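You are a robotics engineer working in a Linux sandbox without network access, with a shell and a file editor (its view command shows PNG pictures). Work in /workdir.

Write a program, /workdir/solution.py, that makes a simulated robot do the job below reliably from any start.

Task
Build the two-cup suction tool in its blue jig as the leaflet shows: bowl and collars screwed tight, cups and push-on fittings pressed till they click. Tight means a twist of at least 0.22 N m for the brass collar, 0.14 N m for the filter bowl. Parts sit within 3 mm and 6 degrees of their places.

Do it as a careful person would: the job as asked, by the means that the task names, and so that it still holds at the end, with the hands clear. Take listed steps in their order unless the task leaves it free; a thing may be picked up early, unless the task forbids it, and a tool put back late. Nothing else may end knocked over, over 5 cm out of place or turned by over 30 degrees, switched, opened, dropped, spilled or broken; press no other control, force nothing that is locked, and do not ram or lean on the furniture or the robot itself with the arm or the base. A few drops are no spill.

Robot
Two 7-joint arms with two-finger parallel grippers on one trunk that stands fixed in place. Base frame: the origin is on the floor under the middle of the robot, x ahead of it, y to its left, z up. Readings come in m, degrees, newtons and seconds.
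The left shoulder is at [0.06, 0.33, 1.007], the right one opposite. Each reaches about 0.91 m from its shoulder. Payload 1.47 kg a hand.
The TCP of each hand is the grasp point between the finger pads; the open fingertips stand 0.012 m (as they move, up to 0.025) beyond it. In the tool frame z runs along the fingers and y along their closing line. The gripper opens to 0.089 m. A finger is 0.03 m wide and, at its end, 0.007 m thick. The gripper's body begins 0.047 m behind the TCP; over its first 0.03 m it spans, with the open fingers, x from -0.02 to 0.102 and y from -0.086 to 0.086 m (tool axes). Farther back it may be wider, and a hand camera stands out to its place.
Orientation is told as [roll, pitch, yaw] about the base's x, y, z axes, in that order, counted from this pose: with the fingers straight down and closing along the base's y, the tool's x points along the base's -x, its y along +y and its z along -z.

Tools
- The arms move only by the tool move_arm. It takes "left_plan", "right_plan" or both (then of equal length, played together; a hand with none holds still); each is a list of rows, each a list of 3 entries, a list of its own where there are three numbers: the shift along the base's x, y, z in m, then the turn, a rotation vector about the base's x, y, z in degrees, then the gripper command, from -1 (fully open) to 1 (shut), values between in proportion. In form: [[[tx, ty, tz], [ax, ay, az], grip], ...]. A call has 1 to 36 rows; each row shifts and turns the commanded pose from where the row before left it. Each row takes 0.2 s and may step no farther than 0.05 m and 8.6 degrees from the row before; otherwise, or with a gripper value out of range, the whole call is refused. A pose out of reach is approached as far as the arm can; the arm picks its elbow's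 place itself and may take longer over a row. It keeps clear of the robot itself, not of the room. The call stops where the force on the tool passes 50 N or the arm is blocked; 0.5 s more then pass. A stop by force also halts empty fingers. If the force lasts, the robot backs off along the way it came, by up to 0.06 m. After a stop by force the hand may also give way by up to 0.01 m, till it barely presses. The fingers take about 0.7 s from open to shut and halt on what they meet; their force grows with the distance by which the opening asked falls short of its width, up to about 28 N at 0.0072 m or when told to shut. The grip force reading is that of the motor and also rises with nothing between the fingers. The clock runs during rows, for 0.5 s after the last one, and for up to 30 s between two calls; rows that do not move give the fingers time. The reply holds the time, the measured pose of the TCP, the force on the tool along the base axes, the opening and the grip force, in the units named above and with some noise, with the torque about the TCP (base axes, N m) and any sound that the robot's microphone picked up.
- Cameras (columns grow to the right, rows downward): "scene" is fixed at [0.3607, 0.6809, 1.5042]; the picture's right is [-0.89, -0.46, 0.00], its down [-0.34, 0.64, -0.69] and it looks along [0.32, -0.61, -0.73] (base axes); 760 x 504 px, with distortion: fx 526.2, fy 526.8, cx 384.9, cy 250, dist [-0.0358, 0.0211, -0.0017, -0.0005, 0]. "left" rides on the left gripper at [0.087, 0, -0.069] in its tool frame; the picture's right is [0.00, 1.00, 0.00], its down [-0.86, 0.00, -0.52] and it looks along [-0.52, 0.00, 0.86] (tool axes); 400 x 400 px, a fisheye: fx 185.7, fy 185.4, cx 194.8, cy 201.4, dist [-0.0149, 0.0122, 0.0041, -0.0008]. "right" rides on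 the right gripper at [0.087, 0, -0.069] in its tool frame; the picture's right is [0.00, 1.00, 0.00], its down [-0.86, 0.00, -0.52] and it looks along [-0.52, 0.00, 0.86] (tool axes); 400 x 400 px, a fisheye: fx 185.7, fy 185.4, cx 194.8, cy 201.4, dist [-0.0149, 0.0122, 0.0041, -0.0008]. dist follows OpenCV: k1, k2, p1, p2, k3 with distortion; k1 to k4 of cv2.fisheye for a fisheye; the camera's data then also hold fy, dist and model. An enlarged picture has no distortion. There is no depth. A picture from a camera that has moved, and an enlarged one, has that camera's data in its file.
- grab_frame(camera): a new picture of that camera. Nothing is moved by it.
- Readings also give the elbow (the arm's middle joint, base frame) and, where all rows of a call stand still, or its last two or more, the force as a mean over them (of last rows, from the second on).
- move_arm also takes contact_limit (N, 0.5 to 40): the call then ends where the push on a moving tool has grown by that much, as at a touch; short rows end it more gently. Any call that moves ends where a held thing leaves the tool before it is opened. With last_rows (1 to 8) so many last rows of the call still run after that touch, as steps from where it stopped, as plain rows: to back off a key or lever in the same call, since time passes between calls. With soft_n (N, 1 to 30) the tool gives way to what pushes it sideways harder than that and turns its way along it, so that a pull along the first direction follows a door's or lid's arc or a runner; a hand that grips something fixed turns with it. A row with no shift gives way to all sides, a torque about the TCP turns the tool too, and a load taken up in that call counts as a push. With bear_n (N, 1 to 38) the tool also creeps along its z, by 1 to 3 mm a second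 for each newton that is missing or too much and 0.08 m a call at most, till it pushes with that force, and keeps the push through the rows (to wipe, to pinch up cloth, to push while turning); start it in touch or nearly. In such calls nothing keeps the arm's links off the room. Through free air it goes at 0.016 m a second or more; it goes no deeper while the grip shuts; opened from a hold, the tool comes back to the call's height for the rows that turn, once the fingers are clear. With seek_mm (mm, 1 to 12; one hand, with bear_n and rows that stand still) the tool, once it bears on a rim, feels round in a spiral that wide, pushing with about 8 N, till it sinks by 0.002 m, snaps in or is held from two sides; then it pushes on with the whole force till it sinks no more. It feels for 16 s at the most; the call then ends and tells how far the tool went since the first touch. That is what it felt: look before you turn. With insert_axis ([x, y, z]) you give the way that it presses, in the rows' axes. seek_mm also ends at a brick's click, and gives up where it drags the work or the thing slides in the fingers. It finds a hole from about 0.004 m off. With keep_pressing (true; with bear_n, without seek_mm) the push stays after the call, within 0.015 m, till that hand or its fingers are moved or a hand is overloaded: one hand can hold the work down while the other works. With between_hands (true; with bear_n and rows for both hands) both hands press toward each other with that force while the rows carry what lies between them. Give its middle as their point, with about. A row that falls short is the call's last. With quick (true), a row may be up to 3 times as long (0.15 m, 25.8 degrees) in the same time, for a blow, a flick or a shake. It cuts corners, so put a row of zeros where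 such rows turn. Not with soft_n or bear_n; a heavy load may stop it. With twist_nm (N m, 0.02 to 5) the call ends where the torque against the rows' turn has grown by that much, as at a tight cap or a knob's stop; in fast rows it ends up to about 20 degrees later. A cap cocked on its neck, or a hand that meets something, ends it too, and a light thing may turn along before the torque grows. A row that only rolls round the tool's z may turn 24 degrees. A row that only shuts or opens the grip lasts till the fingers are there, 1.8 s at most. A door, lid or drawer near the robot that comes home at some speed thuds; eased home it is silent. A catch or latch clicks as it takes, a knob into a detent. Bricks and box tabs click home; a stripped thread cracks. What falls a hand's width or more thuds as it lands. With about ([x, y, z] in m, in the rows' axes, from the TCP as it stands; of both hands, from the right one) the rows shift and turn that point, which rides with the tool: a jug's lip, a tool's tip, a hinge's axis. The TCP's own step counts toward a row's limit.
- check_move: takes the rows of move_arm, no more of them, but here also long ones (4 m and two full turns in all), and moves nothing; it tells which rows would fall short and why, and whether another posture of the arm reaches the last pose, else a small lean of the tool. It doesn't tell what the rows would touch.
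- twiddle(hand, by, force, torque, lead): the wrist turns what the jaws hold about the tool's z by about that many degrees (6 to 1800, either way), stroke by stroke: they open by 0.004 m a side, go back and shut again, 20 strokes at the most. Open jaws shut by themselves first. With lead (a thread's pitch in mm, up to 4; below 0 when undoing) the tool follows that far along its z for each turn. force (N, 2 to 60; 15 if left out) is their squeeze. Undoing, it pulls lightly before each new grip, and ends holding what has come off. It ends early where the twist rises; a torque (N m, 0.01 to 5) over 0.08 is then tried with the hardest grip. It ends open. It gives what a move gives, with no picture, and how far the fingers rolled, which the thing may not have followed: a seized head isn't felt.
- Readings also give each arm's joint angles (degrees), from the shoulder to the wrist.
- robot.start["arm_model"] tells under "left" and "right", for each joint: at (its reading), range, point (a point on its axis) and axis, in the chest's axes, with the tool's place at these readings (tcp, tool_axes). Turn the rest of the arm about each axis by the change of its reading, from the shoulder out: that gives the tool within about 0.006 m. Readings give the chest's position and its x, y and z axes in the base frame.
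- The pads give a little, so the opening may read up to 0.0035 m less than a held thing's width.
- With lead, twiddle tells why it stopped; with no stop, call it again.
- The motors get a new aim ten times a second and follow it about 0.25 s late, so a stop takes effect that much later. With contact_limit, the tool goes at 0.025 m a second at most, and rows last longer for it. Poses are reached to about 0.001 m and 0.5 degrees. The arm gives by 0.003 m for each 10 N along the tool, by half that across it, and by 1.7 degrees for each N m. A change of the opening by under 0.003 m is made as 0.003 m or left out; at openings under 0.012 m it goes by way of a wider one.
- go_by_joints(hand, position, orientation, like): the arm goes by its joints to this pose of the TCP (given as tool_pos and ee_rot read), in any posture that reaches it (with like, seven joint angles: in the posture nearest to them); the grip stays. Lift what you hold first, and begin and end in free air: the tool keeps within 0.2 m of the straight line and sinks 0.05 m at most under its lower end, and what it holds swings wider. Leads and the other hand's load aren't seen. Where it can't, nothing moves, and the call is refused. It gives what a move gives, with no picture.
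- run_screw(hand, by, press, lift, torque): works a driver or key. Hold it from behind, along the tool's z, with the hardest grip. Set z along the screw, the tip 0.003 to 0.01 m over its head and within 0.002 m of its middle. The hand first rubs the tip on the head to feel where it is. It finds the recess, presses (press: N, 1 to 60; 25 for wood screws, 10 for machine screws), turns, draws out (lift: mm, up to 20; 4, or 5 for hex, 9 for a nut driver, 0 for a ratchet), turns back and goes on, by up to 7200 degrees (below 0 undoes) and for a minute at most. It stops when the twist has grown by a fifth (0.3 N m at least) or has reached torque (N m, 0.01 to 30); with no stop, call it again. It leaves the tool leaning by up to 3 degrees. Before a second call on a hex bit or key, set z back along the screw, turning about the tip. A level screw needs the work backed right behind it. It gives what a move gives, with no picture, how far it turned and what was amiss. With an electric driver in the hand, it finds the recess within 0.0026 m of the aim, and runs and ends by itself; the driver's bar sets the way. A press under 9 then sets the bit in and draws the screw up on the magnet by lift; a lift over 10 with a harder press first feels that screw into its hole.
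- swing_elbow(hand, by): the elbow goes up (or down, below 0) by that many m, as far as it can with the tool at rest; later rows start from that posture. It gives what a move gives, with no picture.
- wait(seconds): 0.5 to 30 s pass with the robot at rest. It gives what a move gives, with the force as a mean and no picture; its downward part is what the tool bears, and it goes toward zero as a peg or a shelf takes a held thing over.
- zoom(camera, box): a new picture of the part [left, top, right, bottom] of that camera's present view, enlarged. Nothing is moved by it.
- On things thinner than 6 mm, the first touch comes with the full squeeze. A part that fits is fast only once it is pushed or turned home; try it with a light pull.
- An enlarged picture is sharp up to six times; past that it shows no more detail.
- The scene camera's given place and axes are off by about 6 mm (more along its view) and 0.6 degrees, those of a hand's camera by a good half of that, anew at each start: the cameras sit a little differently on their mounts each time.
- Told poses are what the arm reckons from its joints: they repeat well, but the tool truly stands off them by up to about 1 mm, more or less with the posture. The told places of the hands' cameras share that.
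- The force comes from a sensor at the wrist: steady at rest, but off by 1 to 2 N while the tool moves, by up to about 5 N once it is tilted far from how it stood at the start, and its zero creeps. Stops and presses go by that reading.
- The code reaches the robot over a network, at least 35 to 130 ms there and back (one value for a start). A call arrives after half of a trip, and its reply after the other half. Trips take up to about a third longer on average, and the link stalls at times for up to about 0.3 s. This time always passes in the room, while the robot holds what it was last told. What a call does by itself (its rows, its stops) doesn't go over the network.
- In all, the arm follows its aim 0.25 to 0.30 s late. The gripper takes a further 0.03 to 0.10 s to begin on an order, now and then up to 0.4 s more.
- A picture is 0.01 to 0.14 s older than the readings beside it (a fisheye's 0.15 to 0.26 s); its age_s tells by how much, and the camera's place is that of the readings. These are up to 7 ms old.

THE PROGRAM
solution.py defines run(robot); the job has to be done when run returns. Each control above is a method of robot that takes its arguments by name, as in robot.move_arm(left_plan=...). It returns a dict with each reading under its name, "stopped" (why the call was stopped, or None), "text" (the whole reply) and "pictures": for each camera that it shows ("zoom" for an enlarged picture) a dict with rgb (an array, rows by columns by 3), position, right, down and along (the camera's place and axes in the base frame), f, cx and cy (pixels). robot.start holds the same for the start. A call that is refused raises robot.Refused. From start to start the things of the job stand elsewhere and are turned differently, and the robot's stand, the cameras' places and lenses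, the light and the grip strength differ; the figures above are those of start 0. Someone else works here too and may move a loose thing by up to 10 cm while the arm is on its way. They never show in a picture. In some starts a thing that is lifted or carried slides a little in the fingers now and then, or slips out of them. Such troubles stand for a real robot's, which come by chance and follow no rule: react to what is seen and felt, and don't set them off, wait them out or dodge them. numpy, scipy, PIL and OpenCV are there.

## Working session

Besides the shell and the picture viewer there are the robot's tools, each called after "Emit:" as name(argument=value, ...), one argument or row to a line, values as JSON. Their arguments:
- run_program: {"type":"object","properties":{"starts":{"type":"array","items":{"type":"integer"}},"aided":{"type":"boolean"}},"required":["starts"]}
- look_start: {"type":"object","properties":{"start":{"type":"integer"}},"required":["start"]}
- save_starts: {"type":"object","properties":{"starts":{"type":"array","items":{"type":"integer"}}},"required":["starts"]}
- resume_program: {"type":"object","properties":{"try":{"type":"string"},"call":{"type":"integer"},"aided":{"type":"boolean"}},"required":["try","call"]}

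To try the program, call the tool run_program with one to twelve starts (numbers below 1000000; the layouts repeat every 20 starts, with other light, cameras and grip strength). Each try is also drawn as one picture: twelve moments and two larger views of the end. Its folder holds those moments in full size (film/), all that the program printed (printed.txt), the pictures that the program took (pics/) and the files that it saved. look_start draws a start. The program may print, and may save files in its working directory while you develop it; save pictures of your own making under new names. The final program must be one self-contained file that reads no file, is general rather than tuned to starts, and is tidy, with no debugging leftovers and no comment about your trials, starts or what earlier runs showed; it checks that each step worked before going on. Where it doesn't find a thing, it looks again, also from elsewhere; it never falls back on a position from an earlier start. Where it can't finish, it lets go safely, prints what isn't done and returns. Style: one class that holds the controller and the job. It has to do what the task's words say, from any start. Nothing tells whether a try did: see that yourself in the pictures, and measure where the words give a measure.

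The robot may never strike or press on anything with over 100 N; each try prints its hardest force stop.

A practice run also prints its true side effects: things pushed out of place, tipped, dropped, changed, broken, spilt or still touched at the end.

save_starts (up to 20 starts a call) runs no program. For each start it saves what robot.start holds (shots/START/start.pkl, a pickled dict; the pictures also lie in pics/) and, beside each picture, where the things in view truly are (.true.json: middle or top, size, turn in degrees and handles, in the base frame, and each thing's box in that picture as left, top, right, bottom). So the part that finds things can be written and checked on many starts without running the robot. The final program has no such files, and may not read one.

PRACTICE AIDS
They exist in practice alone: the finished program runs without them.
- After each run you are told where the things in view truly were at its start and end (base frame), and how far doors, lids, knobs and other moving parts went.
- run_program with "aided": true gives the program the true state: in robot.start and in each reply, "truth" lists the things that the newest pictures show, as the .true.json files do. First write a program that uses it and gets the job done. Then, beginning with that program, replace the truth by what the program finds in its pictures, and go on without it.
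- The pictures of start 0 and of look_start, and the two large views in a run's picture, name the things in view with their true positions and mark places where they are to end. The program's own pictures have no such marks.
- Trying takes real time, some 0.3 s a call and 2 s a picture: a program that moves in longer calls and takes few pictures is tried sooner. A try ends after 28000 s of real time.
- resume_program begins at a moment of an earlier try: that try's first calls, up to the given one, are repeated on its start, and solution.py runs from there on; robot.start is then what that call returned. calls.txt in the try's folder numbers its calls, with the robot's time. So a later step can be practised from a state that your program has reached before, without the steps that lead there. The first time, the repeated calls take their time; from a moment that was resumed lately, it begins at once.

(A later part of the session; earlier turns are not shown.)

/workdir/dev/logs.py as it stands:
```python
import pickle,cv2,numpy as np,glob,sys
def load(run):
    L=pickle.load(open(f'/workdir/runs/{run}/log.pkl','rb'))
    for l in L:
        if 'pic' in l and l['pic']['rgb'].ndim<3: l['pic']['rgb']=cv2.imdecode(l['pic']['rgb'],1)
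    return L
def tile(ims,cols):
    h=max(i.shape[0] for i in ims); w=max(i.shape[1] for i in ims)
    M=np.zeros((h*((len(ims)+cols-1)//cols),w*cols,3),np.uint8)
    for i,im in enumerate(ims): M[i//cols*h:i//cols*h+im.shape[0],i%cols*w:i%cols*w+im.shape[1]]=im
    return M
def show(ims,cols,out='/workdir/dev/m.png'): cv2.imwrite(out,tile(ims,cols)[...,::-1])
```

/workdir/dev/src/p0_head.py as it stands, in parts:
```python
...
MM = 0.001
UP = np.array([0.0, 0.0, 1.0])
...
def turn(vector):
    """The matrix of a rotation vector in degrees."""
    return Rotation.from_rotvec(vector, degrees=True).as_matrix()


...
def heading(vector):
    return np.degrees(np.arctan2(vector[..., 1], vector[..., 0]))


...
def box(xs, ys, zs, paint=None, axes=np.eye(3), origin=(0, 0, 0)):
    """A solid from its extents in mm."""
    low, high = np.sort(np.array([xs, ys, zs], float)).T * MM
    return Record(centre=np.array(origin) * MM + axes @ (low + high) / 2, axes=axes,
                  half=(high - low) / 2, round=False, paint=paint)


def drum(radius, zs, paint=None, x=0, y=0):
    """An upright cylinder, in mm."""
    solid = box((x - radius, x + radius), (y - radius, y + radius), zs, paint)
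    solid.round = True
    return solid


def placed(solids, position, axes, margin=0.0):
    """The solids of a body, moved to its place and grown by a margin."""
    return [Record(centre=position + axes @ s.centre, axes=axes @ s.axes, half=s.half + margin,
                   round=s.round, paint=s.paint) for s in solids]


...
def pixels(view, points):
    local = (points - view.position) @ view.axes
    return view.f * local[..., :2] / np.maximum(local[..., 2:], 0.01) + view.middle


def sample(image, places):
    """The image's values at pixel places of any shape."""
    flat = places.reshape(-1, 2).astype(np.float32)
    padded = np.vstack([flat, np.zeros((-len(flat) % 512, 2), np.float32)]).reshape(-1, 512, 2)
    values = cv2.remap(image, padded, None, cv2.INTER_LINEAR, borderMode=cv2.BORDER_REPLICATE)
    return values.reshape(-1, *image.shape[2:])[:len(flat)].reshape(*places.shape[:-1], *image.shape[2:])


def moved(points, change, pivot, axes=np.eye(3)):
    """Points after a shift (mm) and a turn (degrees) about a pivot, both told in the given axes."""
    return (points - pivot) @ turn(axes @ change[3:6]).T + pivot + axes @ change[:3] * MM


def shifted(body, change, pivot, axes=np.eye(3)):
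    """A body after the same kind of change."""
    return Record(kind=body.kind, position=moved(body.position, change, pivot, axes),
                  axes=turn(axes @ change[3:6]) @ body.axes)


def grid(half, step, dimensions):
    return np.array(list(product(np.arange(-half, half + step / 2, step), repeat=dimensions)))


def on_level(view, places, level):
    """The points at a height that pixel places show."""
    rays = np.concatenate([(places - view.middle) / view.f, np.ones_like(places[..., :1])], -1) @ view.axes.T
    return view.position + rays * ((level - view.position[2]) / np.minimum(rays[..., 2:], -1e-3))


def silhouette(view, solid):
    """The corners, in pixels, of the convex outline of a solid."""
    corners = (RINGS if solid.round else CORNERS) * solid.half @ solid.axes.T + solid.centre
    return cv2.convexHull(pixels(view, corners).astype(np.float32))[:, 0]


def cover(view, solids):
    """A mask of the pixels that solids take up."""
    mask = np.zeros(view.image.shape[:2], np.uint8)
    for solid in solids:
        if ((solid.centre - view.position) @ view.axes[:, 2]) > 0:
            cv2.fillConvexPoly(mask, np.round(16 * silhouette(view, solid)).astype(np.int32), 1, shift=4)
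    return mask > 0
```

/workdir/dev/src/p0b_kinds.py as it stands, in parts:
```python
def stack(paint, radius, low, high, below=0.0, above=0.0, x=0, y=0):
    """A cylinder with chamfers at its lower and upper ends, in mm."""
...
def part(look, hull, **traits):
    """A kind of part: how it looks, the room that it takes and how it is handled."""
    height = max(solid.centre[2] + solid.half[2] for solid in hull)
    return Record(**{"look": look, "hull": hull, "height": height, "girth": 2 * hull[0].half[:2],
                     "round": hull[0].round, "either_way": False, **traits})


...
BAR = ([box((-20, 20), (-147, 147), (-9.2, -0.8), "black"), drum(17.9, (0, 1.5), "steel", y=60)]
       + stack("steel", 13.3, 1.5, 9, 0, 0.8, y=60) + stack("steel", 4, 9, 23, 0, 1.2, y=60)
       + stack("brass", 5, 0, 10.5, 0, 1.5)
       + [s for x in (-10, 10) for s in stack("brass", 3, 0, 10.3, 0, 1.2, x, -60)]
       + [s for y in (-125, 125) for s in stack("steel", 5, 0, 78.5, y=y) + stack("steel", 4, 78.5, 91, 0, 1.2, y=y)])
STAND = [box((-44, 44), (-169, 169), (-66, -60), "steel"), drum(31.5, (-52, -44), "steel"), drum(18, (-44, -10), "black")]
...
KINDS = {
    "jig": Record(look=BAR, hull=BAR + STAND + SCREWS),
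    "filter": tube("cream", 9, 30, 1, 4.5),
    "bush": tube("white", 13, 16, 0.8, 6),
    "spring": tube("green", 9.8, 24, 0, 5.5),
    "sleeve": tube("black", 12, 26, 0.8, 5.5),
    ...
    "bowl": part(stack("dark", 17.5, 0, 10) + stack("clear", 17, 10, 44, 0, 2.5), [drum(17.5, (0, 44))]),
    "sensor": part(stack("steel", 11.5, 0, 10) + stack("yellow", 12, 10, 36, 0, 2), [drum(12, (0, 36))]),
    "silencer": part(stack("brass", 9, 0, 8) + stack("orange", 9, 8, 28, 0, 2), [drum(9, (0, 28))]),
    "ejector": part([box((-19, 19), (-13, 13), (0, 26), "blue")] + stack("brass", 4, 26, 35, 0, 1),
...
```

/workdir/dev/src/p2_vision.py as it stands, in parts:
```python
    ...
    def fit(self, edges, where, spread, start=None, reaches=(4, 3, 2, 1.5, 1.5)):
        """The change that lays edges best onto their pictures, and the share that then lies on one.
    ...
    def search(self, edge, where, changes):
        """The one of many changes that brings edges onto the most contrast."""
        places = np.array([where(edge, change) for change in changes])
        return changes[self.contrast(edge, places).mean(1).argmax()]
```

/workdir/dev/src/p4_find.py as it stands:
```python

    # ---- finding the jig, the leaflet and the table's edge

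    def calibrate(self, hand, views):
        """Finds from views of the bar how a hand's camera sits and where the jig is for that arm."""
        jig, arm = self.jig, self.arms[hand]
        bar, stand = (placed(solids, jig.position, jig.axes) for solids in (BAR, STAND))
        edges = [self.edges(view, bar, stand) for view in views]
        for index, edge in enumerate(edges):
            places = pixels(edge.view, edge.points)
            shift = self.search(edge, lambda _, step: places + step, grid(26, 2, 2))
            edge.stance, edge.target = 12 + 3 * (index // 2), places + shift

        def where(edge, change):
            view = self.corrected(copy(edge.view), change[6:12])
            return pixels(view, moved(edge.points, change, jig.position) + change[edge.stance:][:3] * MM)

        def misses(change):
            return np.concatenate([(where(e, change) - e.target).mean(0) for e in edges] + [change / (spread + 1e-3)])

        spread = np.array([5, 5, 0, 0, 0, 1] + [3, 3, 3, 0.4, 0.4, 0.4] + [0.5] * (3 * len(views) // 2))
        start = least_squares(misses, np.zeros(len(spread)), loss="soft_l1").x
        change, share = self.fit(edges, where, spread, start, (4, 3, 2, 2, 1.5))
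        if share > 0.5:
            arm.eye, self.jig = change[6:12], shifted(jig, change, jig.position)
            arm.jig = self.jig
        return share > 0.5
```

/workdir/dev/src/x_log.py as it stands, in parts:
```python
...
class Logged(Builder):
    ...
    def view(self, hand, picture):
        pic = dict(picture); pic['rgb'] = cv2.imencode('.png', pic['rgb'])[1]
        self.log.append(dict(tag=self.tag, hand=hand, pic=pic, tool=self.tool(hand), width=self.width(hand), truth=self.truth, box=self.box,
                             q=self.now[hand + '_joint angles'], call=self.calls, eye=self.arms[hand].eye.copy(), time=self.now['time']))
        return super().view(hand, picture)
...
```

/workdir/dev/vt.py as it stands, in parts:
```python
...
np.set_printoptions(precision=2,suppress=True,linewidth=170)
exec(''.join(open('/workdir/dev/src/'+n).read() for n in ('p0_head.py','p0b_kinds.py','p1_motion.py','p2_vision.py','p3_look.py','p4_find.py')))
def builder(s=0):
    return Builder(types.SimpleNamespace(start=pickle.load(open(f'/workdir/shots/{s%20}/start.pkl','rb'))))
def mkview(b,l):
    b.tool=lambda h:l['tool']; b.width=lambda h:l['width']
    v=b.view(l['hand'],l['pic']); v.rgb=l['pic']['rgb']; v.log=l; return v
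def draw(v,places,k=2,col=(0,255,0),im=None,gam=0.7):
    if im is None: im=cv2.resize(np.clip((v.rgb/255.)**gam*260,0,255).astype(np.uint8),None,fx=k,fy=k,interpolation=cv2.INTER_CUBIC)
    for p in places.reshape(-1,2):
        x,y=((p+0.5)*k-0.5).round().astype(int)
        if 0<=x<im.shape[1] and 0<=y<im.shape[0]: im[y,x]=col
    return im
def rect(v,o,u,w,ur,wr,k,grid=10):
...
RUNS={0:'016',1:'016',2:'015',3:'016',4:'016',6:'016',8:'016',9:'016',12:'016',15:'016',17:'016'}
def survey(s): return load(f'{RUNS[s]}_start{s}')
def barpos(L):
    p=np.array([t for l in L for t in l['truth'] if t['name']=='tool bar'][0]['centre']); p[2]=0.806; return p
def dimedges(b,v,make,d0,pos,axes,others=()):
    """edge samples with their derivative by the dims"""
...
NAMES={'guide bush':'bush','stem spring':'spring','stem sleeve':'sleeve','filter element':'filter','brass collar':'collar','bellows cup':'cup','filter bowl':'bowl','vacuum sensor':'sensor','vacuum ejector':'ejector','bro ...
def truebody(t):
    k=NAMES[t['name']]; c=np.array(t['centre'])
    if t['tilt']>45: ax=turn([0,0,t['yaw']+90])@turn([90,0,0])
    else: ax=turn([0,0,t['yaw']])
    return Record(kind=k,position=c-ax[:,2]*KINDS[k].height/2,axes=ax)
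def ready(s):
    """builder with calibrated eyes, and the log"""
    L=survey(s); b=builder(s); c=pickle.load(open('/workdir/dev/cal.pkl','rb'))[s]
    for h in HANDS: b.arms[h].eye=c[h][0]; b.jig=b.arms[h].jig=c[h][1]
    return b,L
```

View /workdir/dev/m.png

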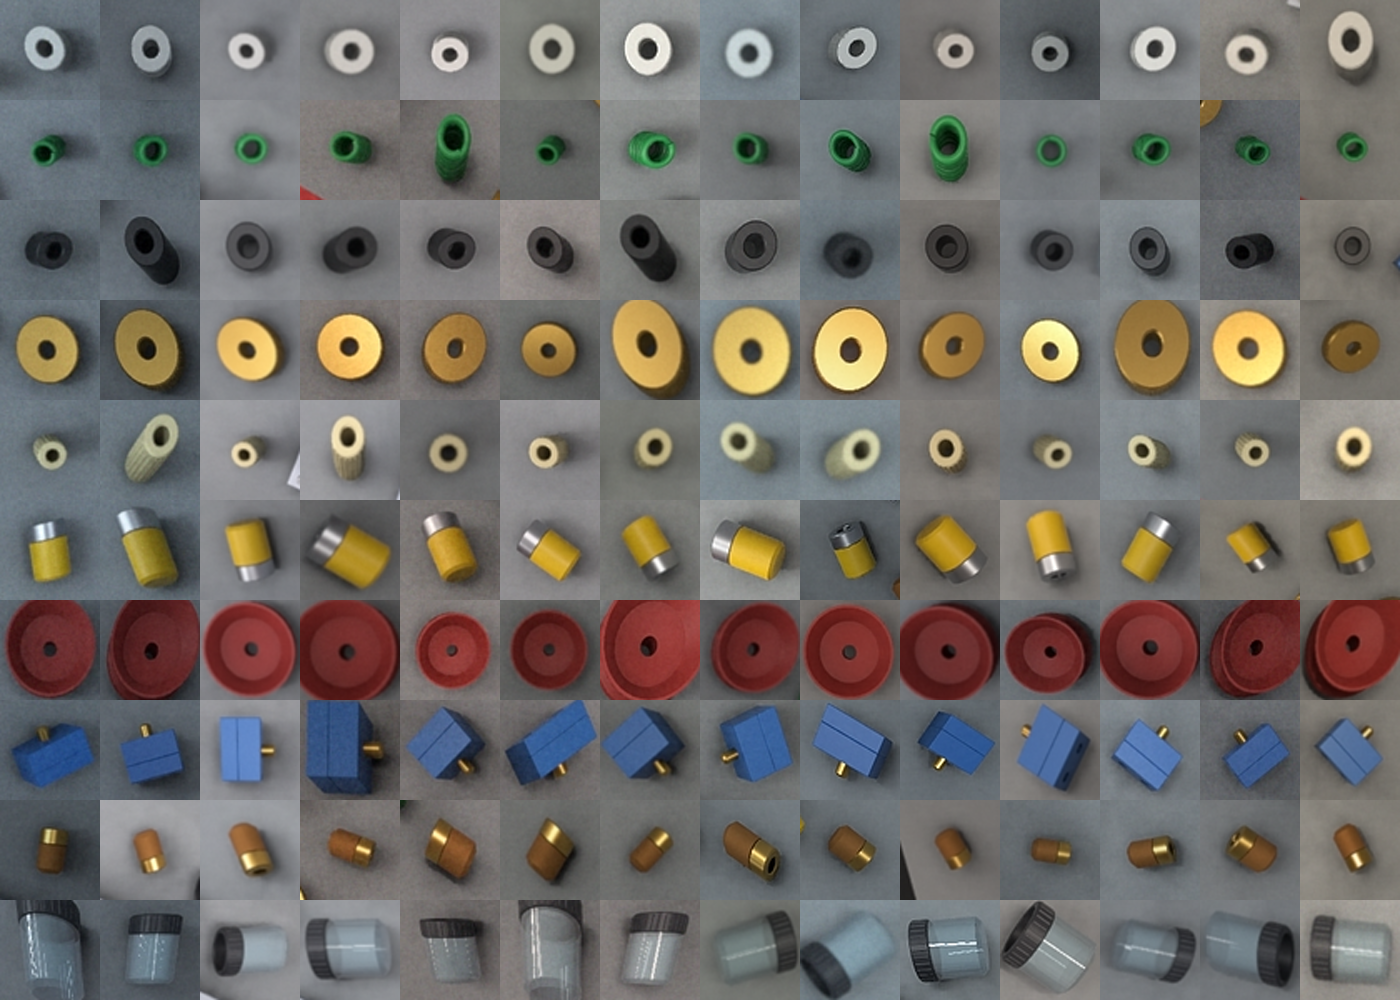

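```bash
cd /workdir/dev; cat >> src/p0b_kinds.py <<'EOF'
SHEET = [box((-1, 1), (-210, 210), (0, 297), axes=turn([0, lean, 0]), origin=(x, 0, 0)) for x, lean in ((0, 26), (260, -26))]
KINDS["leaflet"] = Record(hull=SHEET)

# Each paint's brightness, red against blue and green against both, as logarithms of its ratio
# to the table's colour: their middles, then their spreads.
PAINTS = {
    "table": ((-0.04, 0.00, 0.00), (0.14, 0.022, 0.013)),
    "black": ((-0.85, 0.00, -0.01), (0.27, 0.035, 0.02)),
    "dark": ((-0.72, -0.02, -0.02), (0.25, 0.035, 0.02)),
    "steel": ((0.00, -0.01, -0.01), (0.45, 0.035, 0.016)),
    "clear": ((0.00, -0.08, 0.02), (0.18, 0.033, 0.015)),
    "white": ((0.25, 0.055, 0.008), (0.28, 0.025, 0.012)),
    "cream": ((0.00, 0.29, 0.075), (0.35, 0.06, 0.02)),
    "brass": ((0.00, 0.68, 0.16), (0.45, 0.17, 0.04)),
    "orange": ((-0.46, 0.82, 0.06), (0.16, 0.15, 0.035)),
    "yellow": ((-0.18, 1.28, 0.45), (0.22, 0.3, 0.13)),
    "red": ((-0.57, 0.82, -0.36), (0.25, 0.17, 0.08)),
    "green": ((-0.52, -0.18, 0.47), (0.3, 0.09, 0.15)),
    "blue": ((-0.25, -0.70, 0.00), (0.3, 0.17, 0.045)),
}


def middle(body):
    return body.position + body.axes[:, 2] * KINDS[body.kind].height / 2


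def solids_of(body, which="hull", margin=0.0):
    return placed(getattr(KINDS[body.kind], which), body.position, body.axes, margin)


def resting(kind, axes, point):
    """A part that rests in a given attitude with its middle above a point."""
    known = KINDS[kind]
    lift = np.abs(axes[2]) @ [*known.girth, known.height] / 2
    return Record(kind=kind, position=point + lift * UP - axes[:, 2] * known.height / 2, axes=axes)


def postures(kind):
    """The attitudes in which a part can rest on the table."""
    known = KINDS[kind]
    ends = [np.eye(3)] if known.either_way else [np.eye(3), turn([180, 0, 0])]
    sides = [turn([90, 0, 0])] if known.round else [turn([90, 0, 0]), turn([0, 90, 0])]
    half, whole = ([turn([0, 0, yaw]) for yaw in range(0, span, 15)] for span in (180, 360))
    return ([spin @ end for end in ends for spin in (half[:1] if known.round else half)]
            + [spin @ side for side in sides for spin in (half if known.either_way else whole)])
EOF
cat > src/p5_parts.py <<'EOF'

    # ---- finding parts

    def bare(self, view):
        """The pixels in which nothing but the table and loose parts can show."""
        places = np.stack(np.meshgrid(*map(np.arange, view.image.shape[1::-1])), -1)
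        points = on_level(view, places, self.table.z)
        fixed = solids_of(self.jig, margin=0.002) + solids_of(self.leaflet, margin=0.008)
        fixed += [solid for body in self.mounted for solid in solids_of(body, margin=0.002)]
        load = self.arms[view.hand].load
        fixed += [] if load is None else placed(solids_of(load), *view.tool, 0.003)
        return self.on_table(points, 0.004) & ~cover(view, fixed + view.fingers)

    def on_table(self, points, margin):
        aside = np.abs(points[..., 1] - self.jig.position[1])
        return (points[..., 0] > self.table.front + margin) & (aside < BENCH - margin)

    def tints(self, view, bare):
        """Brightness and two hues of each pixel against the table round it."""
        small = cv2.resize(view.image, None, fx=0.25, fy=0.25, interpolation=cv2.INTER_AREA)
        seen = cv2.resize(bare.astype(np.uint8), small.shape[1::-1], interpolation=cv2.INTER_NEAREST) > 0
        usual = np.median(small[seen], 0)
        small = np.clip(np.where(seen[..., None], 150 * small / usual, 150), 1, 255).round().astype(np.uint8)
        reach = int(min(0.014 * view.f / (view.position[2] - self.table.z), 60)) + 1
        small = cv2.medianBlur(np.pad(small, ((reach,), (reach,), (0,)), constant_values=150), 2 * reach + 1)
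        ground = cv2.blur(small[reach:-reach, reach:-reach] / 150, (5, 5)) * usual
        ratio = np.log((view.image / cv2.resize(ground, bare.shape[::-1]) + 0.1) / 1.1)
        return ratio @ np.array([[1 / 3, 1 / 3, 1 / 3], [1, 0, -1], [-0.5, 1, -0.5]]).T

    def evidence(self, view, bare):
        """For each paint a map, from -1 up, of how much likelier it is than the table or anything else."""
        tints = self.tints(view, bare)
        logs = {paint: -4 * np.log1p((((tints - mean) / spread) ** 2).sum(2) / 5) - np.log(spread).sum()
                for paint, (mean, spread) in PAINTS.items()}
        other = np.logaddexp(logs.pop("table"), 0.5)
        return {paint: (np.clip((log - other) / 3, -1, 2) * bare).astype(np.float32) for paint, log in logs.items()}

    def match(self, view, evidence, body):
        """Slides a part's painted outline over the evidence: its best score, and the part there."""
        far = np.linalg.norm(middle(body) - view.position)
        centre = pixels(view, middle(body))
        scale = np.linalg.norm(pixels(view, middle(body) + MM * np.eye(3)) - centre, axis=1).max()
        half, slack = int(34 * scale), int(14 * scale)
        shrink = max(scale / 0.8, 1)
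        solids = sorted(solids_of(body, "look"), key=lambda s: -np.linalg.norm(s.centre - view.position))
        size = int(2 * half / shrink) + 1
        labels, paints = np.zeros((size, size), np.uint8), sorted({s.paint for s in solids})
        for solid in solids:
            if solid.paint != "hole" or np.linalg.norm(solid.centre - view.position) < far:
                corners = (silhouette(view, solid) - centre + half) / shrink
                cv2.fillConvexPoly(labels, np.round(16 * corners).astype(np.int32), paints.index(solid.paint) + 1, shift=4)
        steps = np.arange(size + 2 * int(slack / shrink)) * shrink - half - int(slack / shrink) * shrink
        window = (np.stack(np.meshgrid(steps, steps), -1) + centre).astype(np.float32)
        scores = sum(cv2.matchTemplate(cv2.remap(evidence[paint], window, None, cv2.INTER_LINEAR),
                                       (labels == index + 1).astype(np.float32), cv2.TM_CCORR)
                     for index, paint in enumerate(paints) if paint != "hole")
        _, score, _, place = cv2.minMaxLoc(scores)
        point = on_level(view, centre + steps[list(place)] + half, middle(body)[2])
        found = Record(kind=body.kind, position=body.position + point - middle(body), axes=body.axes)
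        return score * (shrink / scale) ** 2, score / max((labels > 0).sum(), 1), found

    def refine(self, views, body, spread=3):
        """A resting part laid onto its edges in pictures, and the share of them that fits."""
        turning = 0 if KINDS[body.kind].round and abs(body.axes[2, 2]) > 0.5 else 8
        pivot, others = middle(body), solids_of(self.jig)
        for reaches in ((5, 3), (2, 1.5, 1.5)):
            edges = [self.edges(view, solids_of(body, "look"), others) for view in views]
            change, share = self.fit(edges, lambda edge, change: pixels(edge.view, moved(edge.points, change, pivot)),
                                     [spread, spread, 0, 0, 0, turning], reaches=reaches)
            body = shifted(body, change, pivot)
        return body, share

    def find_parts(self, view):
        """The loose parts that a picture shows, each with the quality of its finding."""
        bare = self.bare(view)
        if bare.mean() < 0.1:
            return []
        evidence, guesses, parts = self.evidence(view, bare), [], []
        scale = view.f * MM / (view.position[2] - self.table.z)
        for kind in COUNTS:
            known = KINDS[kind]
            blurred = cv2.GaussianBlur(evidence[known.mark], (0, 0), 2.5 * scale)
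            count, _, stats, centres = cv2.connectedComponentsWithStats((blurred > 0.15).astype(np.uint8))
            for area, centre in zip(stats[1:, 4], centres[1:]):
                if area > 50 * scale ** 2:
                    point = on_level(view, centre, self.table.z + known.girth.min() / 2) * (1, 1, 0) + self.table.z * UP
                    guesses.append(max((self.match(view, evidence, resting(kind, axes, point)) for axes in postures(kind)),
                                       key=lambda guess: guess[0]))
        taken = np.zeros_like(bare)
        for score, fill, body in sorted(guesses, key=lambda guess: -guess[0]):
            mask = cover(view, solids_of(body))
            if score > 60 and (mask & taken).sum() < 0.25 * mask.sum():
                taken |= cv2.dilate(mask.astype(np.uint8), np.ones((5, 5))) > 0
                whole = max(cv2.contourArea(silhouette(view, KINDS[body.kind].hull and solids_of(body)[0])), 1)
                seen = min((mask & bare).sum() / whole, 1)
                body, share = self.refine([view], body)
                body.quality, body.debug = seen ** 2 * share * min(fill + 0.5, 1), (score, fill, seen, share)
                if seen > 0.6 and share > 0.35 and fill > 0.15:
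                    parts.append(body)
        return parts
EOF
python3 - <<'EOF'
p='/workdir/dev/src/p0b_kinds.py'; s=open(p).read()
s=s.replace('''"round": hull[0].round, "either_way": False, **traits})''','''"round": hull[0].round, "either_way": False, "mark": look[0].paint, **traits})''')
s=s.replace('''[drum(12, (0, 36))]),''','''[drum(12, (0, 36))], mark="yellow"),''').replace('''[drum(9, (0, 28))]),''','''[drum(9, (0, 28))], mark="orange"),''')
s=s.replace('''KINDS["leaflet"] = Record(hull=SHEET)\n''','''KINDS["leaflet"] = Record(hull=SHEET)
COUNTS = {"filter": 1, "bowl": 1, "sensor": 1, "ejector": 1, "silencer": 1, "bush": 2, "spring": 2, "sleeve": 2, "collar": 2, "cup": 2}
BENCH = 0.58
''')
open(p,'w').write(s)
p='/workdir/dev/vt.py'; s=open(p).read()
s=s.replace("'p4_find.py')))","'p4_find.py','p5_parts.py')))")
open(p,'w').write(s)
EOF
python3 -c "
from vt import *
ims=[]
for s in RUNS:
    b,L=ready(s); v=mkview(b,L[0]); j=b.jig.position
    im=rect(v,np.array([j[0],j[1],0.74]),(0,-1,0),(-1,0,0),(-700,700),(-500,400),0.33,100); ims.append(im)
    print(s,j,[ (t['centre'],t['size'],t['yaw'],t['tilt']) for t in L[0]['truth'] if t['name'] not in NAMES and t['name']!='tool bar'])
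show(ims,3)
"
```

```text
0 [0.68 0.09 0.81] []
1 [0.68 0.14 0.81] []
2 [0.78 0.14 0.81] []
3 [0.63 0.09 0.81] []
4 [0.68 0.04 0.81] []
6 [ 0.63 -0.01  0.81] []
8 [ 0.68 -0.01  0.81] []
9 [0.68 0.04 0.81] []
12 [0.73 0.09 0.81] []
15 [0.73 0.09 0.81] []
17 [0.68 0.04 0.81] []
```

View /workdir/dev/m.png

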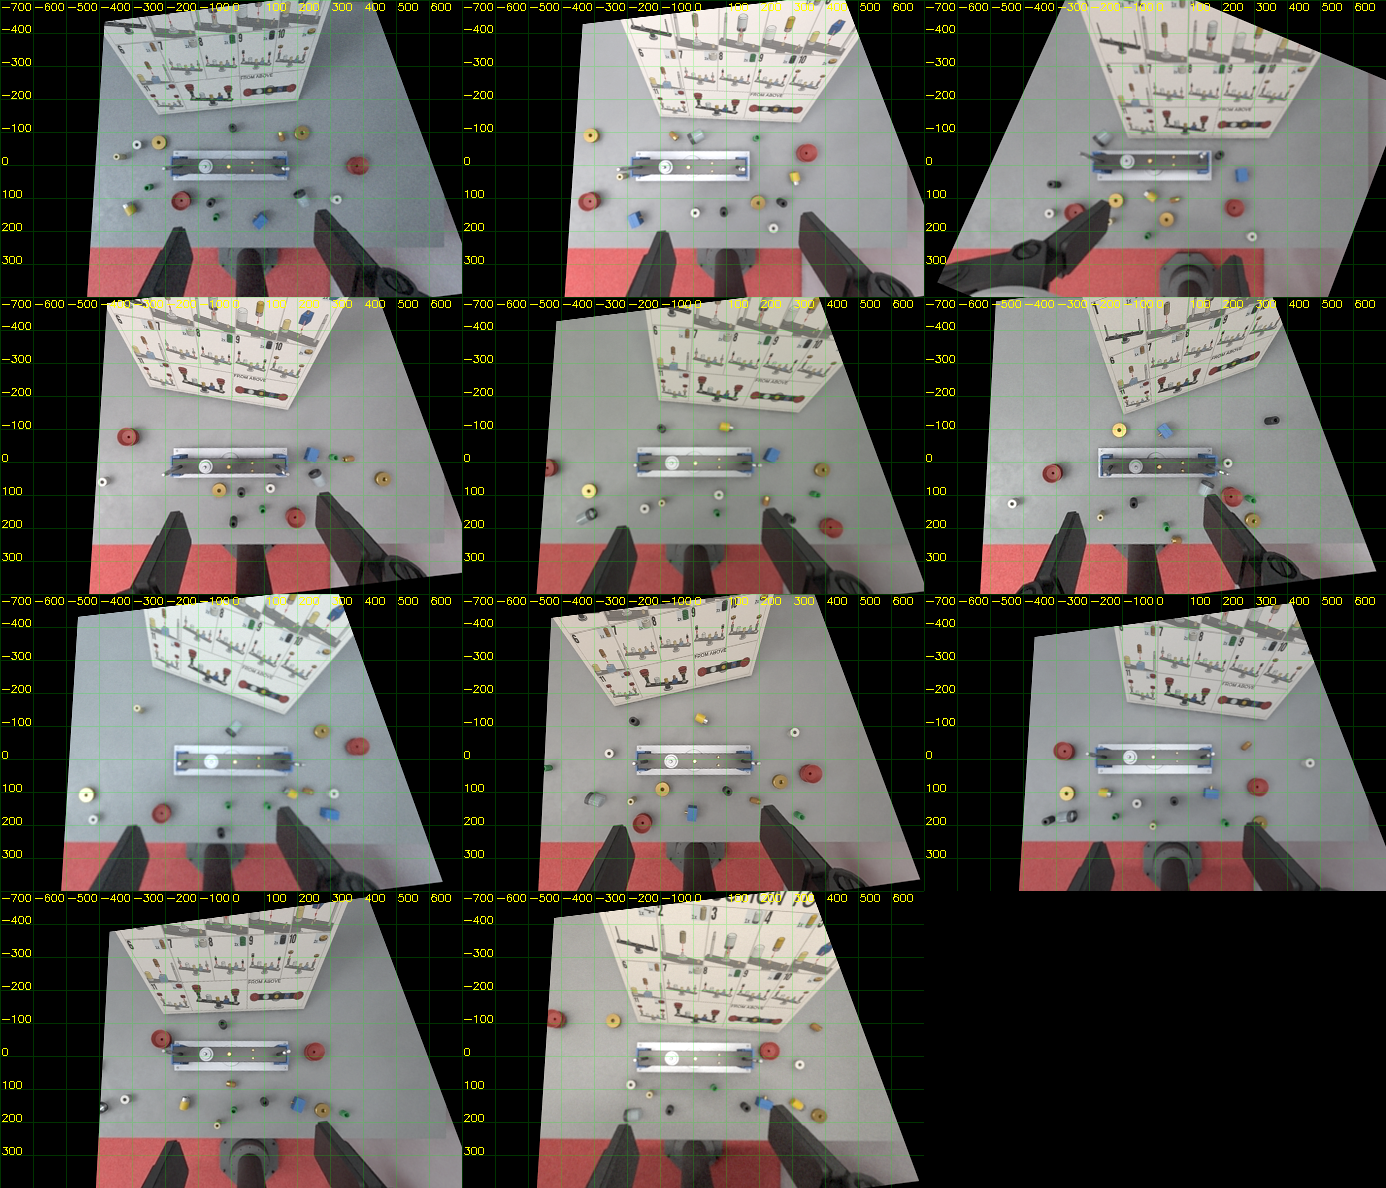

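```bash
cd /workdir/dev; python3 - <<'EOF'
p='/workdir/dev/src/p4_find.py'; s=open(p).read()
new='''
    # ---- finding the jig, the leaflet and the table's edge

    @staticmethod
    def plain_tints(view):
        """Brightness and two hues of each pixel against the picture's usual colour."""
        return (np.log((view.image / np.median(view.image, (0, 1)) + 0.1) / 1.1) @ HUES).astype(np.float32)

    def find_jig(self, view):
        """The jig, from the two blue blocks at the ends of its bar, or None."""
        tints, top = self.plain_tints(view), self.table.z + BAR_TOP
        blue = cv2.dilate((tints[..., 1] < -0.25).astype(np.uint8), np.ones((5, 5)))
        spots = on_level(view, cv2.connectedComponentsWithStats(blue)[3][1:], top)
        best, found = 0.45, None
        for a, b in combinations(spots, 2):
            if not 0.24 < np.linalg.norm(a - b) < 0.33:
                continue
            jig = Record(kind="jig", position=(a + b) / 2, axes=turn([0, 0, heading(a - b) - 90]))
            edge = self.edges(view, placed(BAR[:1] + STAND, jig.position, jig.axes))

            def where(edge, change):
                return pixels(view, moved(edge.points, change, jig.position))

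            changes = np.array([(x, y, 0, 0, 0, yaw) for x, y in grid(18, 3, 2) for yaw in range(-4, 5, 2)])
            change, share = self.fit([edge], where, [9, 9, 0, 0, 0, 3], self.search(edge, where, changes), (2, 1.5))
            if share > best:
                best, found = share, shifted(jig, change, jig.position)
        if found is not None:
            head = np.hstack([grid(0.008, 0.004, 2) + (0, 0.06), np.full((25, 1), 0.005)])
            near, far = (sample(tints, pixels(view, found.position + side * head @ found.axes.T))[:, 0].mean()
                         for side in (np.array([1, 1, 1]), np.array([-1, -1, 1])))
            found.axes = found.axes @ turn([0, 0, 0 if near > far else 180])
        return found

    def find_leaflet(self, view):
        """The leaflet, from the outline of its bright front behind the jig, or None."""
        tints = cv2.GaussianBlur(self.plain_tints(view), (0, 0), 1)
        paper = tints[..., 0] + tints[..., 1]
        foot = [[(0, y, 6 * way) for y in range(-195, 200, 30)] for way in (1, -1)]
        sides = [[(0, side * (210 - 6 * way), z) for z in range(15, 200, 25) for side in (-1, 1)] for way in (1, -1)]
        rim = np.concatenate([foot, sides], 1) * MM @ SHEET[0].axes.T
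        places = np.array(list(product(np.arange(0.05, 0.42, 0.007), np.arange(-0.35, 0.36, 0.009), [-BAR_TOP])))
        best, found = 0.06, None
        for yaw in range(-45, 46, 2):
            axes = turn([0, 0, yaw])
            values = sample(paper, pixels(view, (self.jig.position + places)[:, None, None] + rim @ axes.T))
            scores = np.clip(values[:, 0] - values[:, 1], -0.15, 0.15).mean(1)
            if scores.max() > best:
                best, found = scores.max(), Record(kind="leaflet", position=self.jig.position + places[scores.argmax()], axes=axes)
        if found is not None: found.debug = best
        return found

    def find_front(self, view):
        """Where the table ends toward the robot."""
        xs = self.jig.position[0] - np.arange(0.06, 0.45, 0.003)
        ys = self.jig.position[1] + np.arange(-0.35, 0.35, 0.01)
        places = pixels(view, np.stack(np.broadcast_arrays(xs[:, None], ys, self.table.z), -1))
        seen = sample((~cover(view, view.fingers)).astype(np.float32), places) > 0.9
        seen &= ((places > 0) & (places < view.image.shape[1::-1])).all(2)
        grey = (np.abs(sample(self.plain_tints(view), places)) < (0.45, 0.12, 0.08)).all(2)
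        ended = (grey & seen).sum(1) <= 0.4 * seen.sum(1)
        return xs[ended.argmax() if ended.any() else -1]
'''
s=s.replace("\n    # ---- finding the jig, the leaflet and the table's edge\n",new)
open(p,'w').write(s)
p='/workdir/dev/src/p0b_kinds.py'; s=open(p).read()
s=s.replace("BENCH = 0.58\n","BENCH = 0.64\nBAR_TOP = 0.066\nHUES = np.array([[1 / 3, 1 / 3, 1 / 3], [1, 0, -1], [-0.5, 1, -0.5]]).T\n")
open(p,'w').write(s)
p='/workdir/dev/src/p5_parts.py'; s=open(p).read()
s=s.replace("ratio @ np.array([[1 / 3, 1 / 3, 1 / 3], [1, 0, -1], [-0.5, 1, -0.5]]).T","ratio @ HUES")
open(p,'w').write(s)
EOF
cat > t7.py <<'EOF'
from vt import *
ims=[]; out={}
for s in RUNS:
    L=survey(s); b=builder(s); v=mkview(b,L[0]); t=time.time()
    b.jig=b.find_jig(v); t1=time.time(); lf=b.find_leaflet(v); t2=time.time(); fr=b.find_front(v)
    print(s,(b.jig.position-barpos(L))*1000,heading(b.jig.axes[:,0]).round(1),lf.position-barpos(L),heading(lf.axes[:,0]).round(),round(lf.debug,3),round(fr-barpos(L)[0],3),round(t1-t,1),round(t2-t1,1))
    im=draw(v,pixels(v,b.edges(v,solids_of(lf)[:1]).points),k=1,col=(255,0,0)); im=draw(v,pixels(v,b.edges(v,solids_of(b.jig)).points),k=1,im=im); ims.append(im)
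    out[s]=lf,fr
pickle.dump(out,open('leaf.pkl','wb'))
show(ims,4)
EOF
python3 t7.py
```

```text
0 [0.7  1.28 0.  ] -0.1 [ 0.18  0.   -0.07] 7.0 0.15 -0.245 0.7 0.6
1 [ 0.19 -8.03  0.  ] 0.0 [ 0.14 -0.12 -0.07] -3.0 0.15 -0.249 0.6 0.6
2 [-5.33 -2.8   0.  ] -0.1 [ 0.08 -0.13 -0.07] -1.0 0.15 -0.254 0.4 0.6
3 [-0.84  3.02  0.  ] 0.4 [ 0.2   0.04 -0.07] -9.0 0.137 -0.25 0.4 0.5
4 [2.19 2.38 0.  ] 0.2 [ 0.17 -0.1  -0.07] -5.0 0.14 -0.247 0.4 0.6
6 [-3.45  2.07  0.  ] -0.0 [ 0.21 -0.1  -0.07] 21.0 0.13 -0.246 0.7 0.6
8 [-2.57 10.77  0.  ] -0.1 [ 0.21  0.05 -0.07] -21.0 0.14 -0.255 0.4 0.5
9 [-2.48 -2.33  0.  ] -0.1 [ 0.21  0.03 -0.07] 13.0 0.147 -0.254 0.4 0.5
12 [1.22 0.86 0.  ] 0.0 [ 0.15 -0.12 -0.07] -9.0 0.143 -0.248 0.7 0.6
15 [-2.14 -0.6   0.  ] -0.1 [ 0.13  0.   -0.07] 1.0 0.15 -0.251 0.7 0.6
17 [ 0.38 -3.46  0.  ] -0.1 [ 0.09 -0.05 -0.07] -5.0 0.141 -0.252 0.2 0.6
```

View /workdir/dev/m.png

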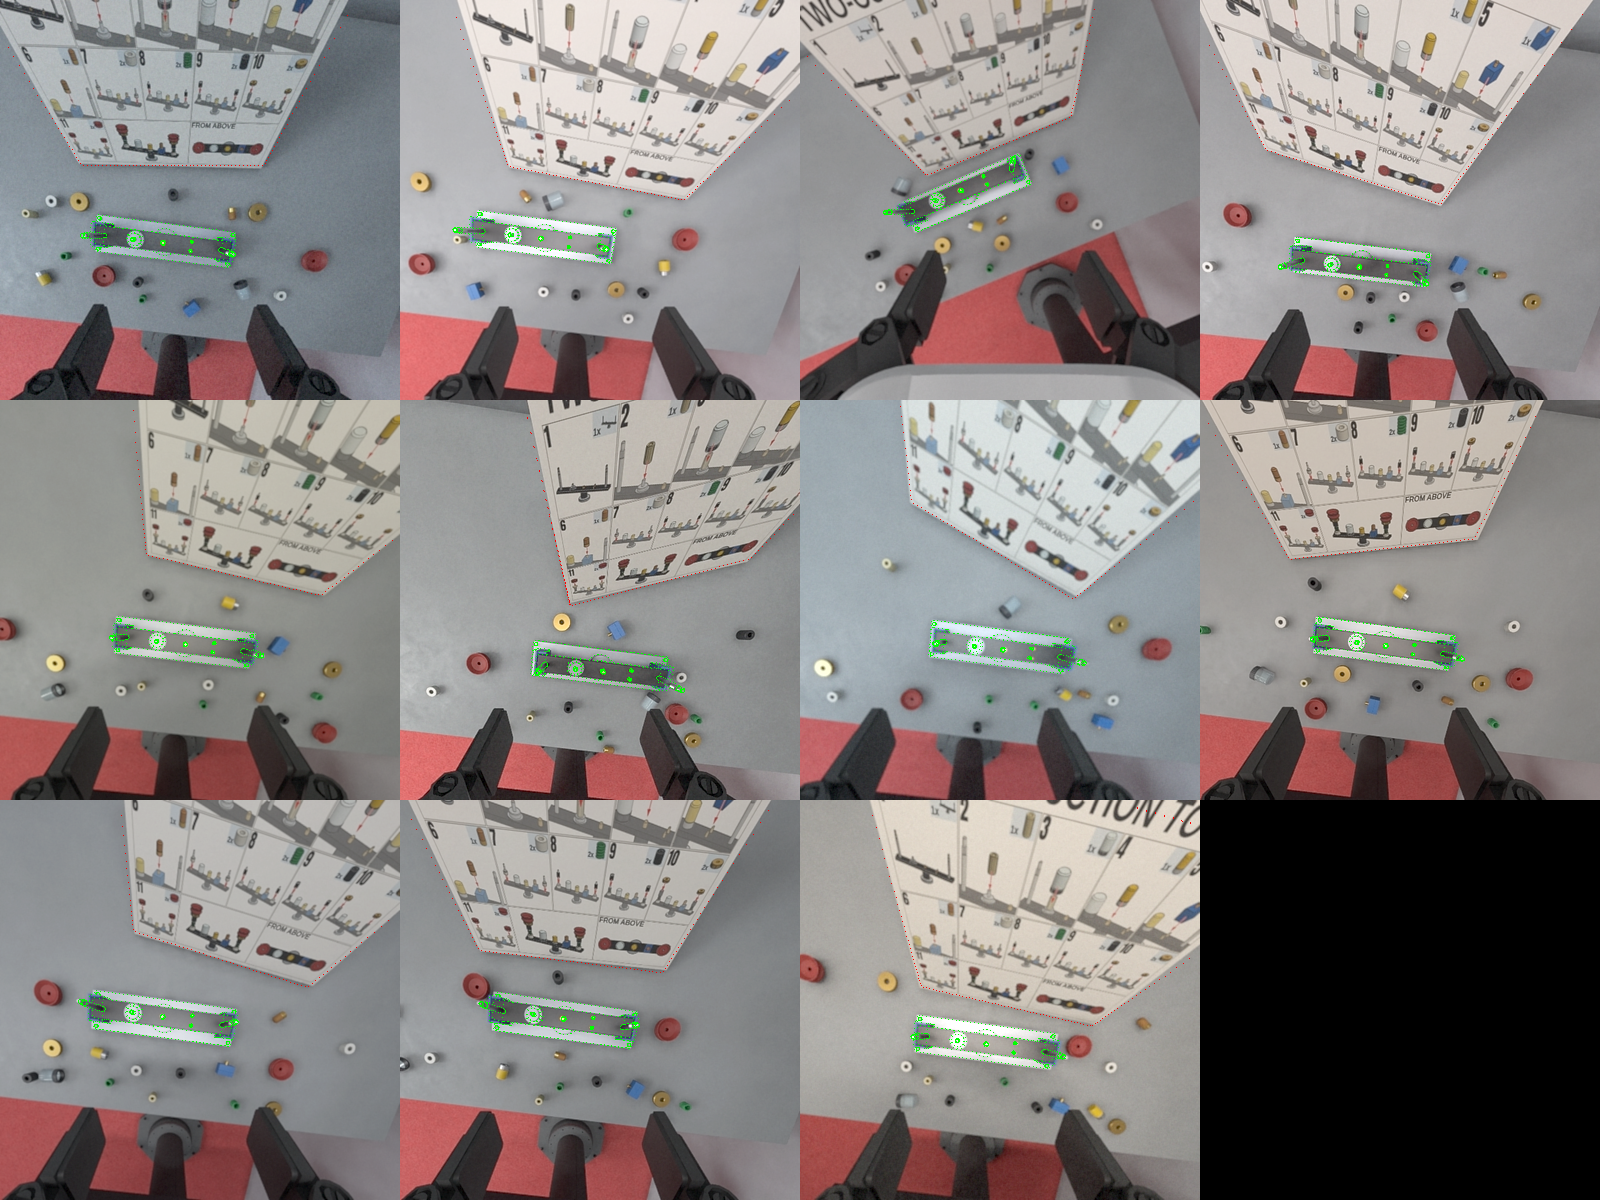

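```bash
cd /workdir/dev; cat > t8.py <<'EOF'
from vt import *
import copy
leaf=pickle.load(open('leaf.pkl','rb')); out={}
for s in RUNS:
    b,L=ready(s); v=mkview(b,L[0]); b.jig=b.arms['left'].jig
    lf=b.find_leaflet(v); fr=b.find_front(v)
    V=[v]+[mkview(b,l) for l in L if l['tag']=='survey']
    def make(d): return [box((-0.4,0.4),(-d[0],d[0]),(0,280),axes=turn([0,d[1],0]))]
    d0=np.array([210,26.]); E=[]
    for w in V:
        try: E.append(dimedges(b,w,lambda d:[box((-0.4,0.4),(-d[0],d[0]),(0,270),axes=turn([0,26,0]))],d0,lf.position,lf.axes))
        except Exception as e: pass
    E=[e for e in E if len(e.points)>30]
    c,sh=b.fit(E,lambda e,c:pixels(e.view,moved(e.points+e.D@c[6:],c,lf.position,lf.axes)),[8,8,0,0,3,2,5,0],reaches=(6,4,3,2,1.5))
    print(s,c,round(sh,2),round(fr-barpos(L)[0],3))
    out[s]=lf,fr
pickle.dump(out,open('leaf.pkl','wb'))
EOF
python3 t8.py
cat > t9.py <<'EOF'
from vt import *
leaf=pickle.load(open('leaf.pkl','rb')); bad=[]; D={}
for s in RUNS:
    b,L=ready(s); b.leaflet,b.table.front=leaf[s]; t=time.time()
    T={(x['name'],tuple(x['centre'])):truebody(x) for l in L for x in l['truth'] if x['name'] in NAMES}; hits={k:[] for k in T}
    for l in L:
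        if l['tag']!='survey': continue
        v=mkview(b,l); b.jig=b.arms[l['hand']].jig
        for p in b.find_parts(v):
            k=min(T,key=lambda k:np.linalg.norm(middle(T[k])-middle(p))); q=T[k]; d=np.linalg.norm(middle(q)-middle(p))*1000
            ang=np.degrees(np.arccos(np.clip(q.axes[:,2]@p.axes[:,2],-1,1)))
            if q.kind==p.kind and d<4.5 and ang<5: hits[k].append(round(p.quality,2)); D.setdefault(p.kind,[]).append(p.debug)
            else:
                print('  BAD',s,p.kind,q.kind,round(d,1),round(ang),round(p.quality,2),np.array(p.debug))
                x,y=np.clip(pixels(v,middle(p)).round().astype(int),40,360)
                bad.append(draw(v,pixels(v,b.edges(v,solids_of(p,'look')).points))[2*y-80:2*y+80,2*x-80:2*x+80])
    print(s,len(T),round(time.time()-t,1),[(T[k].kind,h,(middle(T[k])-b.jig.position)[:2].round(2).tolist()) for k,h in hits.items() if not h or max(h)<0.5])
for k in D: print(k,np.percentile(D[k],[0,10,50],axis=0).T.round(2).tolist())
if bad: show(bad,8)
EOF
python3 t9.py
```

```text
0 [-1.38 -3.16  0.    0.    4.32  0.89  2.14  0.  ] 1.0 -0.252
1 [ 1.05  3.99  0.    0.    2.5  -1.37  0.27  0.  ] 0.96 -0.25
2 [ 0.96  0.09  0.    0.    4.    1.31 -3.39  0.  ] 0.71 -0.247
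3 [-1.08 -2.22  0.    0.    5.17 -0.67  2.91  0.  ] 0.95 -0.246
4 [-1.4   5.76  0.    0.    1.81 -0.25 -0.83  0.  ] 0.96 -0.249
6 [-3.39 -5.62  0.    0.    3.12  0.72  2.4   0.  ] 0.94 -0.248
8 [-0.57  2.06  0.    0.    1.01  1.06 -1.2   0.  ] 0.91 -0.253
9 [-1.15 -4.22  0.    0.    2.47  0.05  0.87  0.  ] 0.98 -0.249
12 [-0.44 -3.1   0.    0.    0.95  0.98 -3.5   0.  ] 0.79 -0.246
15 [ 0.52  1.15  0.    0.    3.24 -0.92  0.8   0.  ] 0.93 -0.248
17 [ 1.44  2.51  0.    0.    3.28 -1.05 -0.31  0.  ] 0.82 -0.25
  BAD 0 silencer silencer 2.0 10 0.73 [634.09   1.07   0.89   0.91]
  BAD 0 sensor sensor 11.3 78 0.64 [446.36   0.45   1.     0.68]
  BAD 0 filter filter 6.0 90 0.54 [704.62   1.29   1.     0.54]
  BAD 0 sensor sensor 6.8 97 0.71 [554.86   0.55   1.     0.71]
  BAD 0 sleeve sleeve 1.8 90 0.61 [554.34   0.8    1.     0.61]
  BAD 0 sleeve sleeve 1.3 90 0.51 [877.52   1.08   1.     0.51]
  BAD 0 bush bush 5.3 90 0.62 [510.73   0.89   1.     0.62]
  BAD 0 sleeve sleeve 2.6 90 0.62 [802.83   0.94   1.     0.62]
0 15 4.1 [('sleeve', [], [-0.11, 0.06])]
  BAD 1 bush silencer 210.3 29 0.27 [338.94   0.82   0.74   0.49]
  BAD 1 bush bush 5.6 90 0.61 [545.06   0.96   1.     0.61]
  BAD 1 cup cup 3.4 180 0.24 [2227.33    0.82    0.61    0.64]
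  BAD 1 bowl bowl 9.8 0 0.52 [1241.9     0.67    1.      0.52]
  BAD 1 sleeve sleeve 1.1 90 0.56 [1036.3     1.22    0.99    0.57]
  BAD 1 bush bush 5.5 90 0.29 [546.28   0.82   0.74   0.53]
  BAD 1 spring spring 3.3 90 0.71 [339.4    0.62   1.     0.71]
  BAD 1 sensor sensor 1.7 7 0.83 [526.88   0.55   1.     0.83]
  BAD 1 bush cup 197.3 90 0.27 [199.33   0.46   0.85   0.39]
  BAD 1 sleeve sleeve 2.0 90 0.61 [644.14   0.9    1.     0.61]
  BAD 1 bush bush 5.1 90 0.56 [569.62   1.     1.     0.56]
  BAD 1 sensor sensor 2.0 7 0.73 [562.39   0.65   1.     0.73]
  BAD 1 sleeve sleeve 2.6 90 0.41 [829.79   1.14   1.     0.41]
  BAD 1 bush bush 5.3 90 0.47 [526.29   0.94   1.     0.47]
  BAD 1 sleeve sleeve 3.7 90 0.53 [430.9    0.64   1.     0.53]
  BAD 1 sensor sensor 2.5 9 0.37 [377.16   0.42   0.7    0.83]
1 15 3.5 [('bush', [], [-0.14, -0.01]), ('spring', [], [0.08, -0.19]), ('sleeve', [], [-0.11, -0.26])]
  BAD 2 bush bowl 165.7 43 0.39 [542.08   0.95   0.96   0.42]
  BAD 2 sleeve sleeve 2.5 90 0.51 [908.27   1.16   1.     0.51]
  BAD 2 sleeve sleeve 2.2 90 0.48 [924.98   1.11   1.     0.48]
  BAD 2 sleeve sleeve 3.6 90 0.4 [850.32   1.11   0.88   0.51]
  BAD 2 sleeve sleeve 1.8 90 0.53 [747.16   1.06   1.     0.53]
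  BAD 2 bush sleeve 226.4 90 0.39 [281.99   0.5    1.     0.39]
  BAD 2 bush bush 5.4 90 0.51 [667.81   1.09   1.     0.51]
  BAD 2 sleeve sleeve 2.2 90 0.55 [1139.43    1.28    1.      0.55]
2 15 2.7 [('sleeve', [], [-0.06, 0.29]), ('sleeve', [], [0.03, -0.19]), ('bowl', [np.float64(0.47)], [0.08, 0.15])]
  BAD 3 bush bush 5.1 90 0.66 [582.19   0.95   1.     0.66]
  BAD 3 bush bush 5.0 90 0.44 [518.1    1.02   1.     0.44]
  BAD 3 sleeve sleeve 2.2 90 0.6 [852.17   1.12   1.     0.6 ]Traceback (most recent call last):
  File "/workdir/dev/t9.py", line 9, in <module>
    for p in b.find_parts(v):
             ~~~~~~~~~~~~^^^
  File "<string>", line 930, in find_parts
  File "<string>", line 902, in refine
  File "<string>", line 681, in fit
  File "<string>", line 681, in <genexpr>
  File "<string>", line 662, in seek
  File "<string>", line 662, in <genexpr>
  File "<string>", line 185, in sample
cv2.error: OpenCV(4.12.0) /io/opencv/modules/imgproc/src/imgwarp.cpp:1703: error: (-215:Assertion failed) !_map1.empty() in function 'remap'
```

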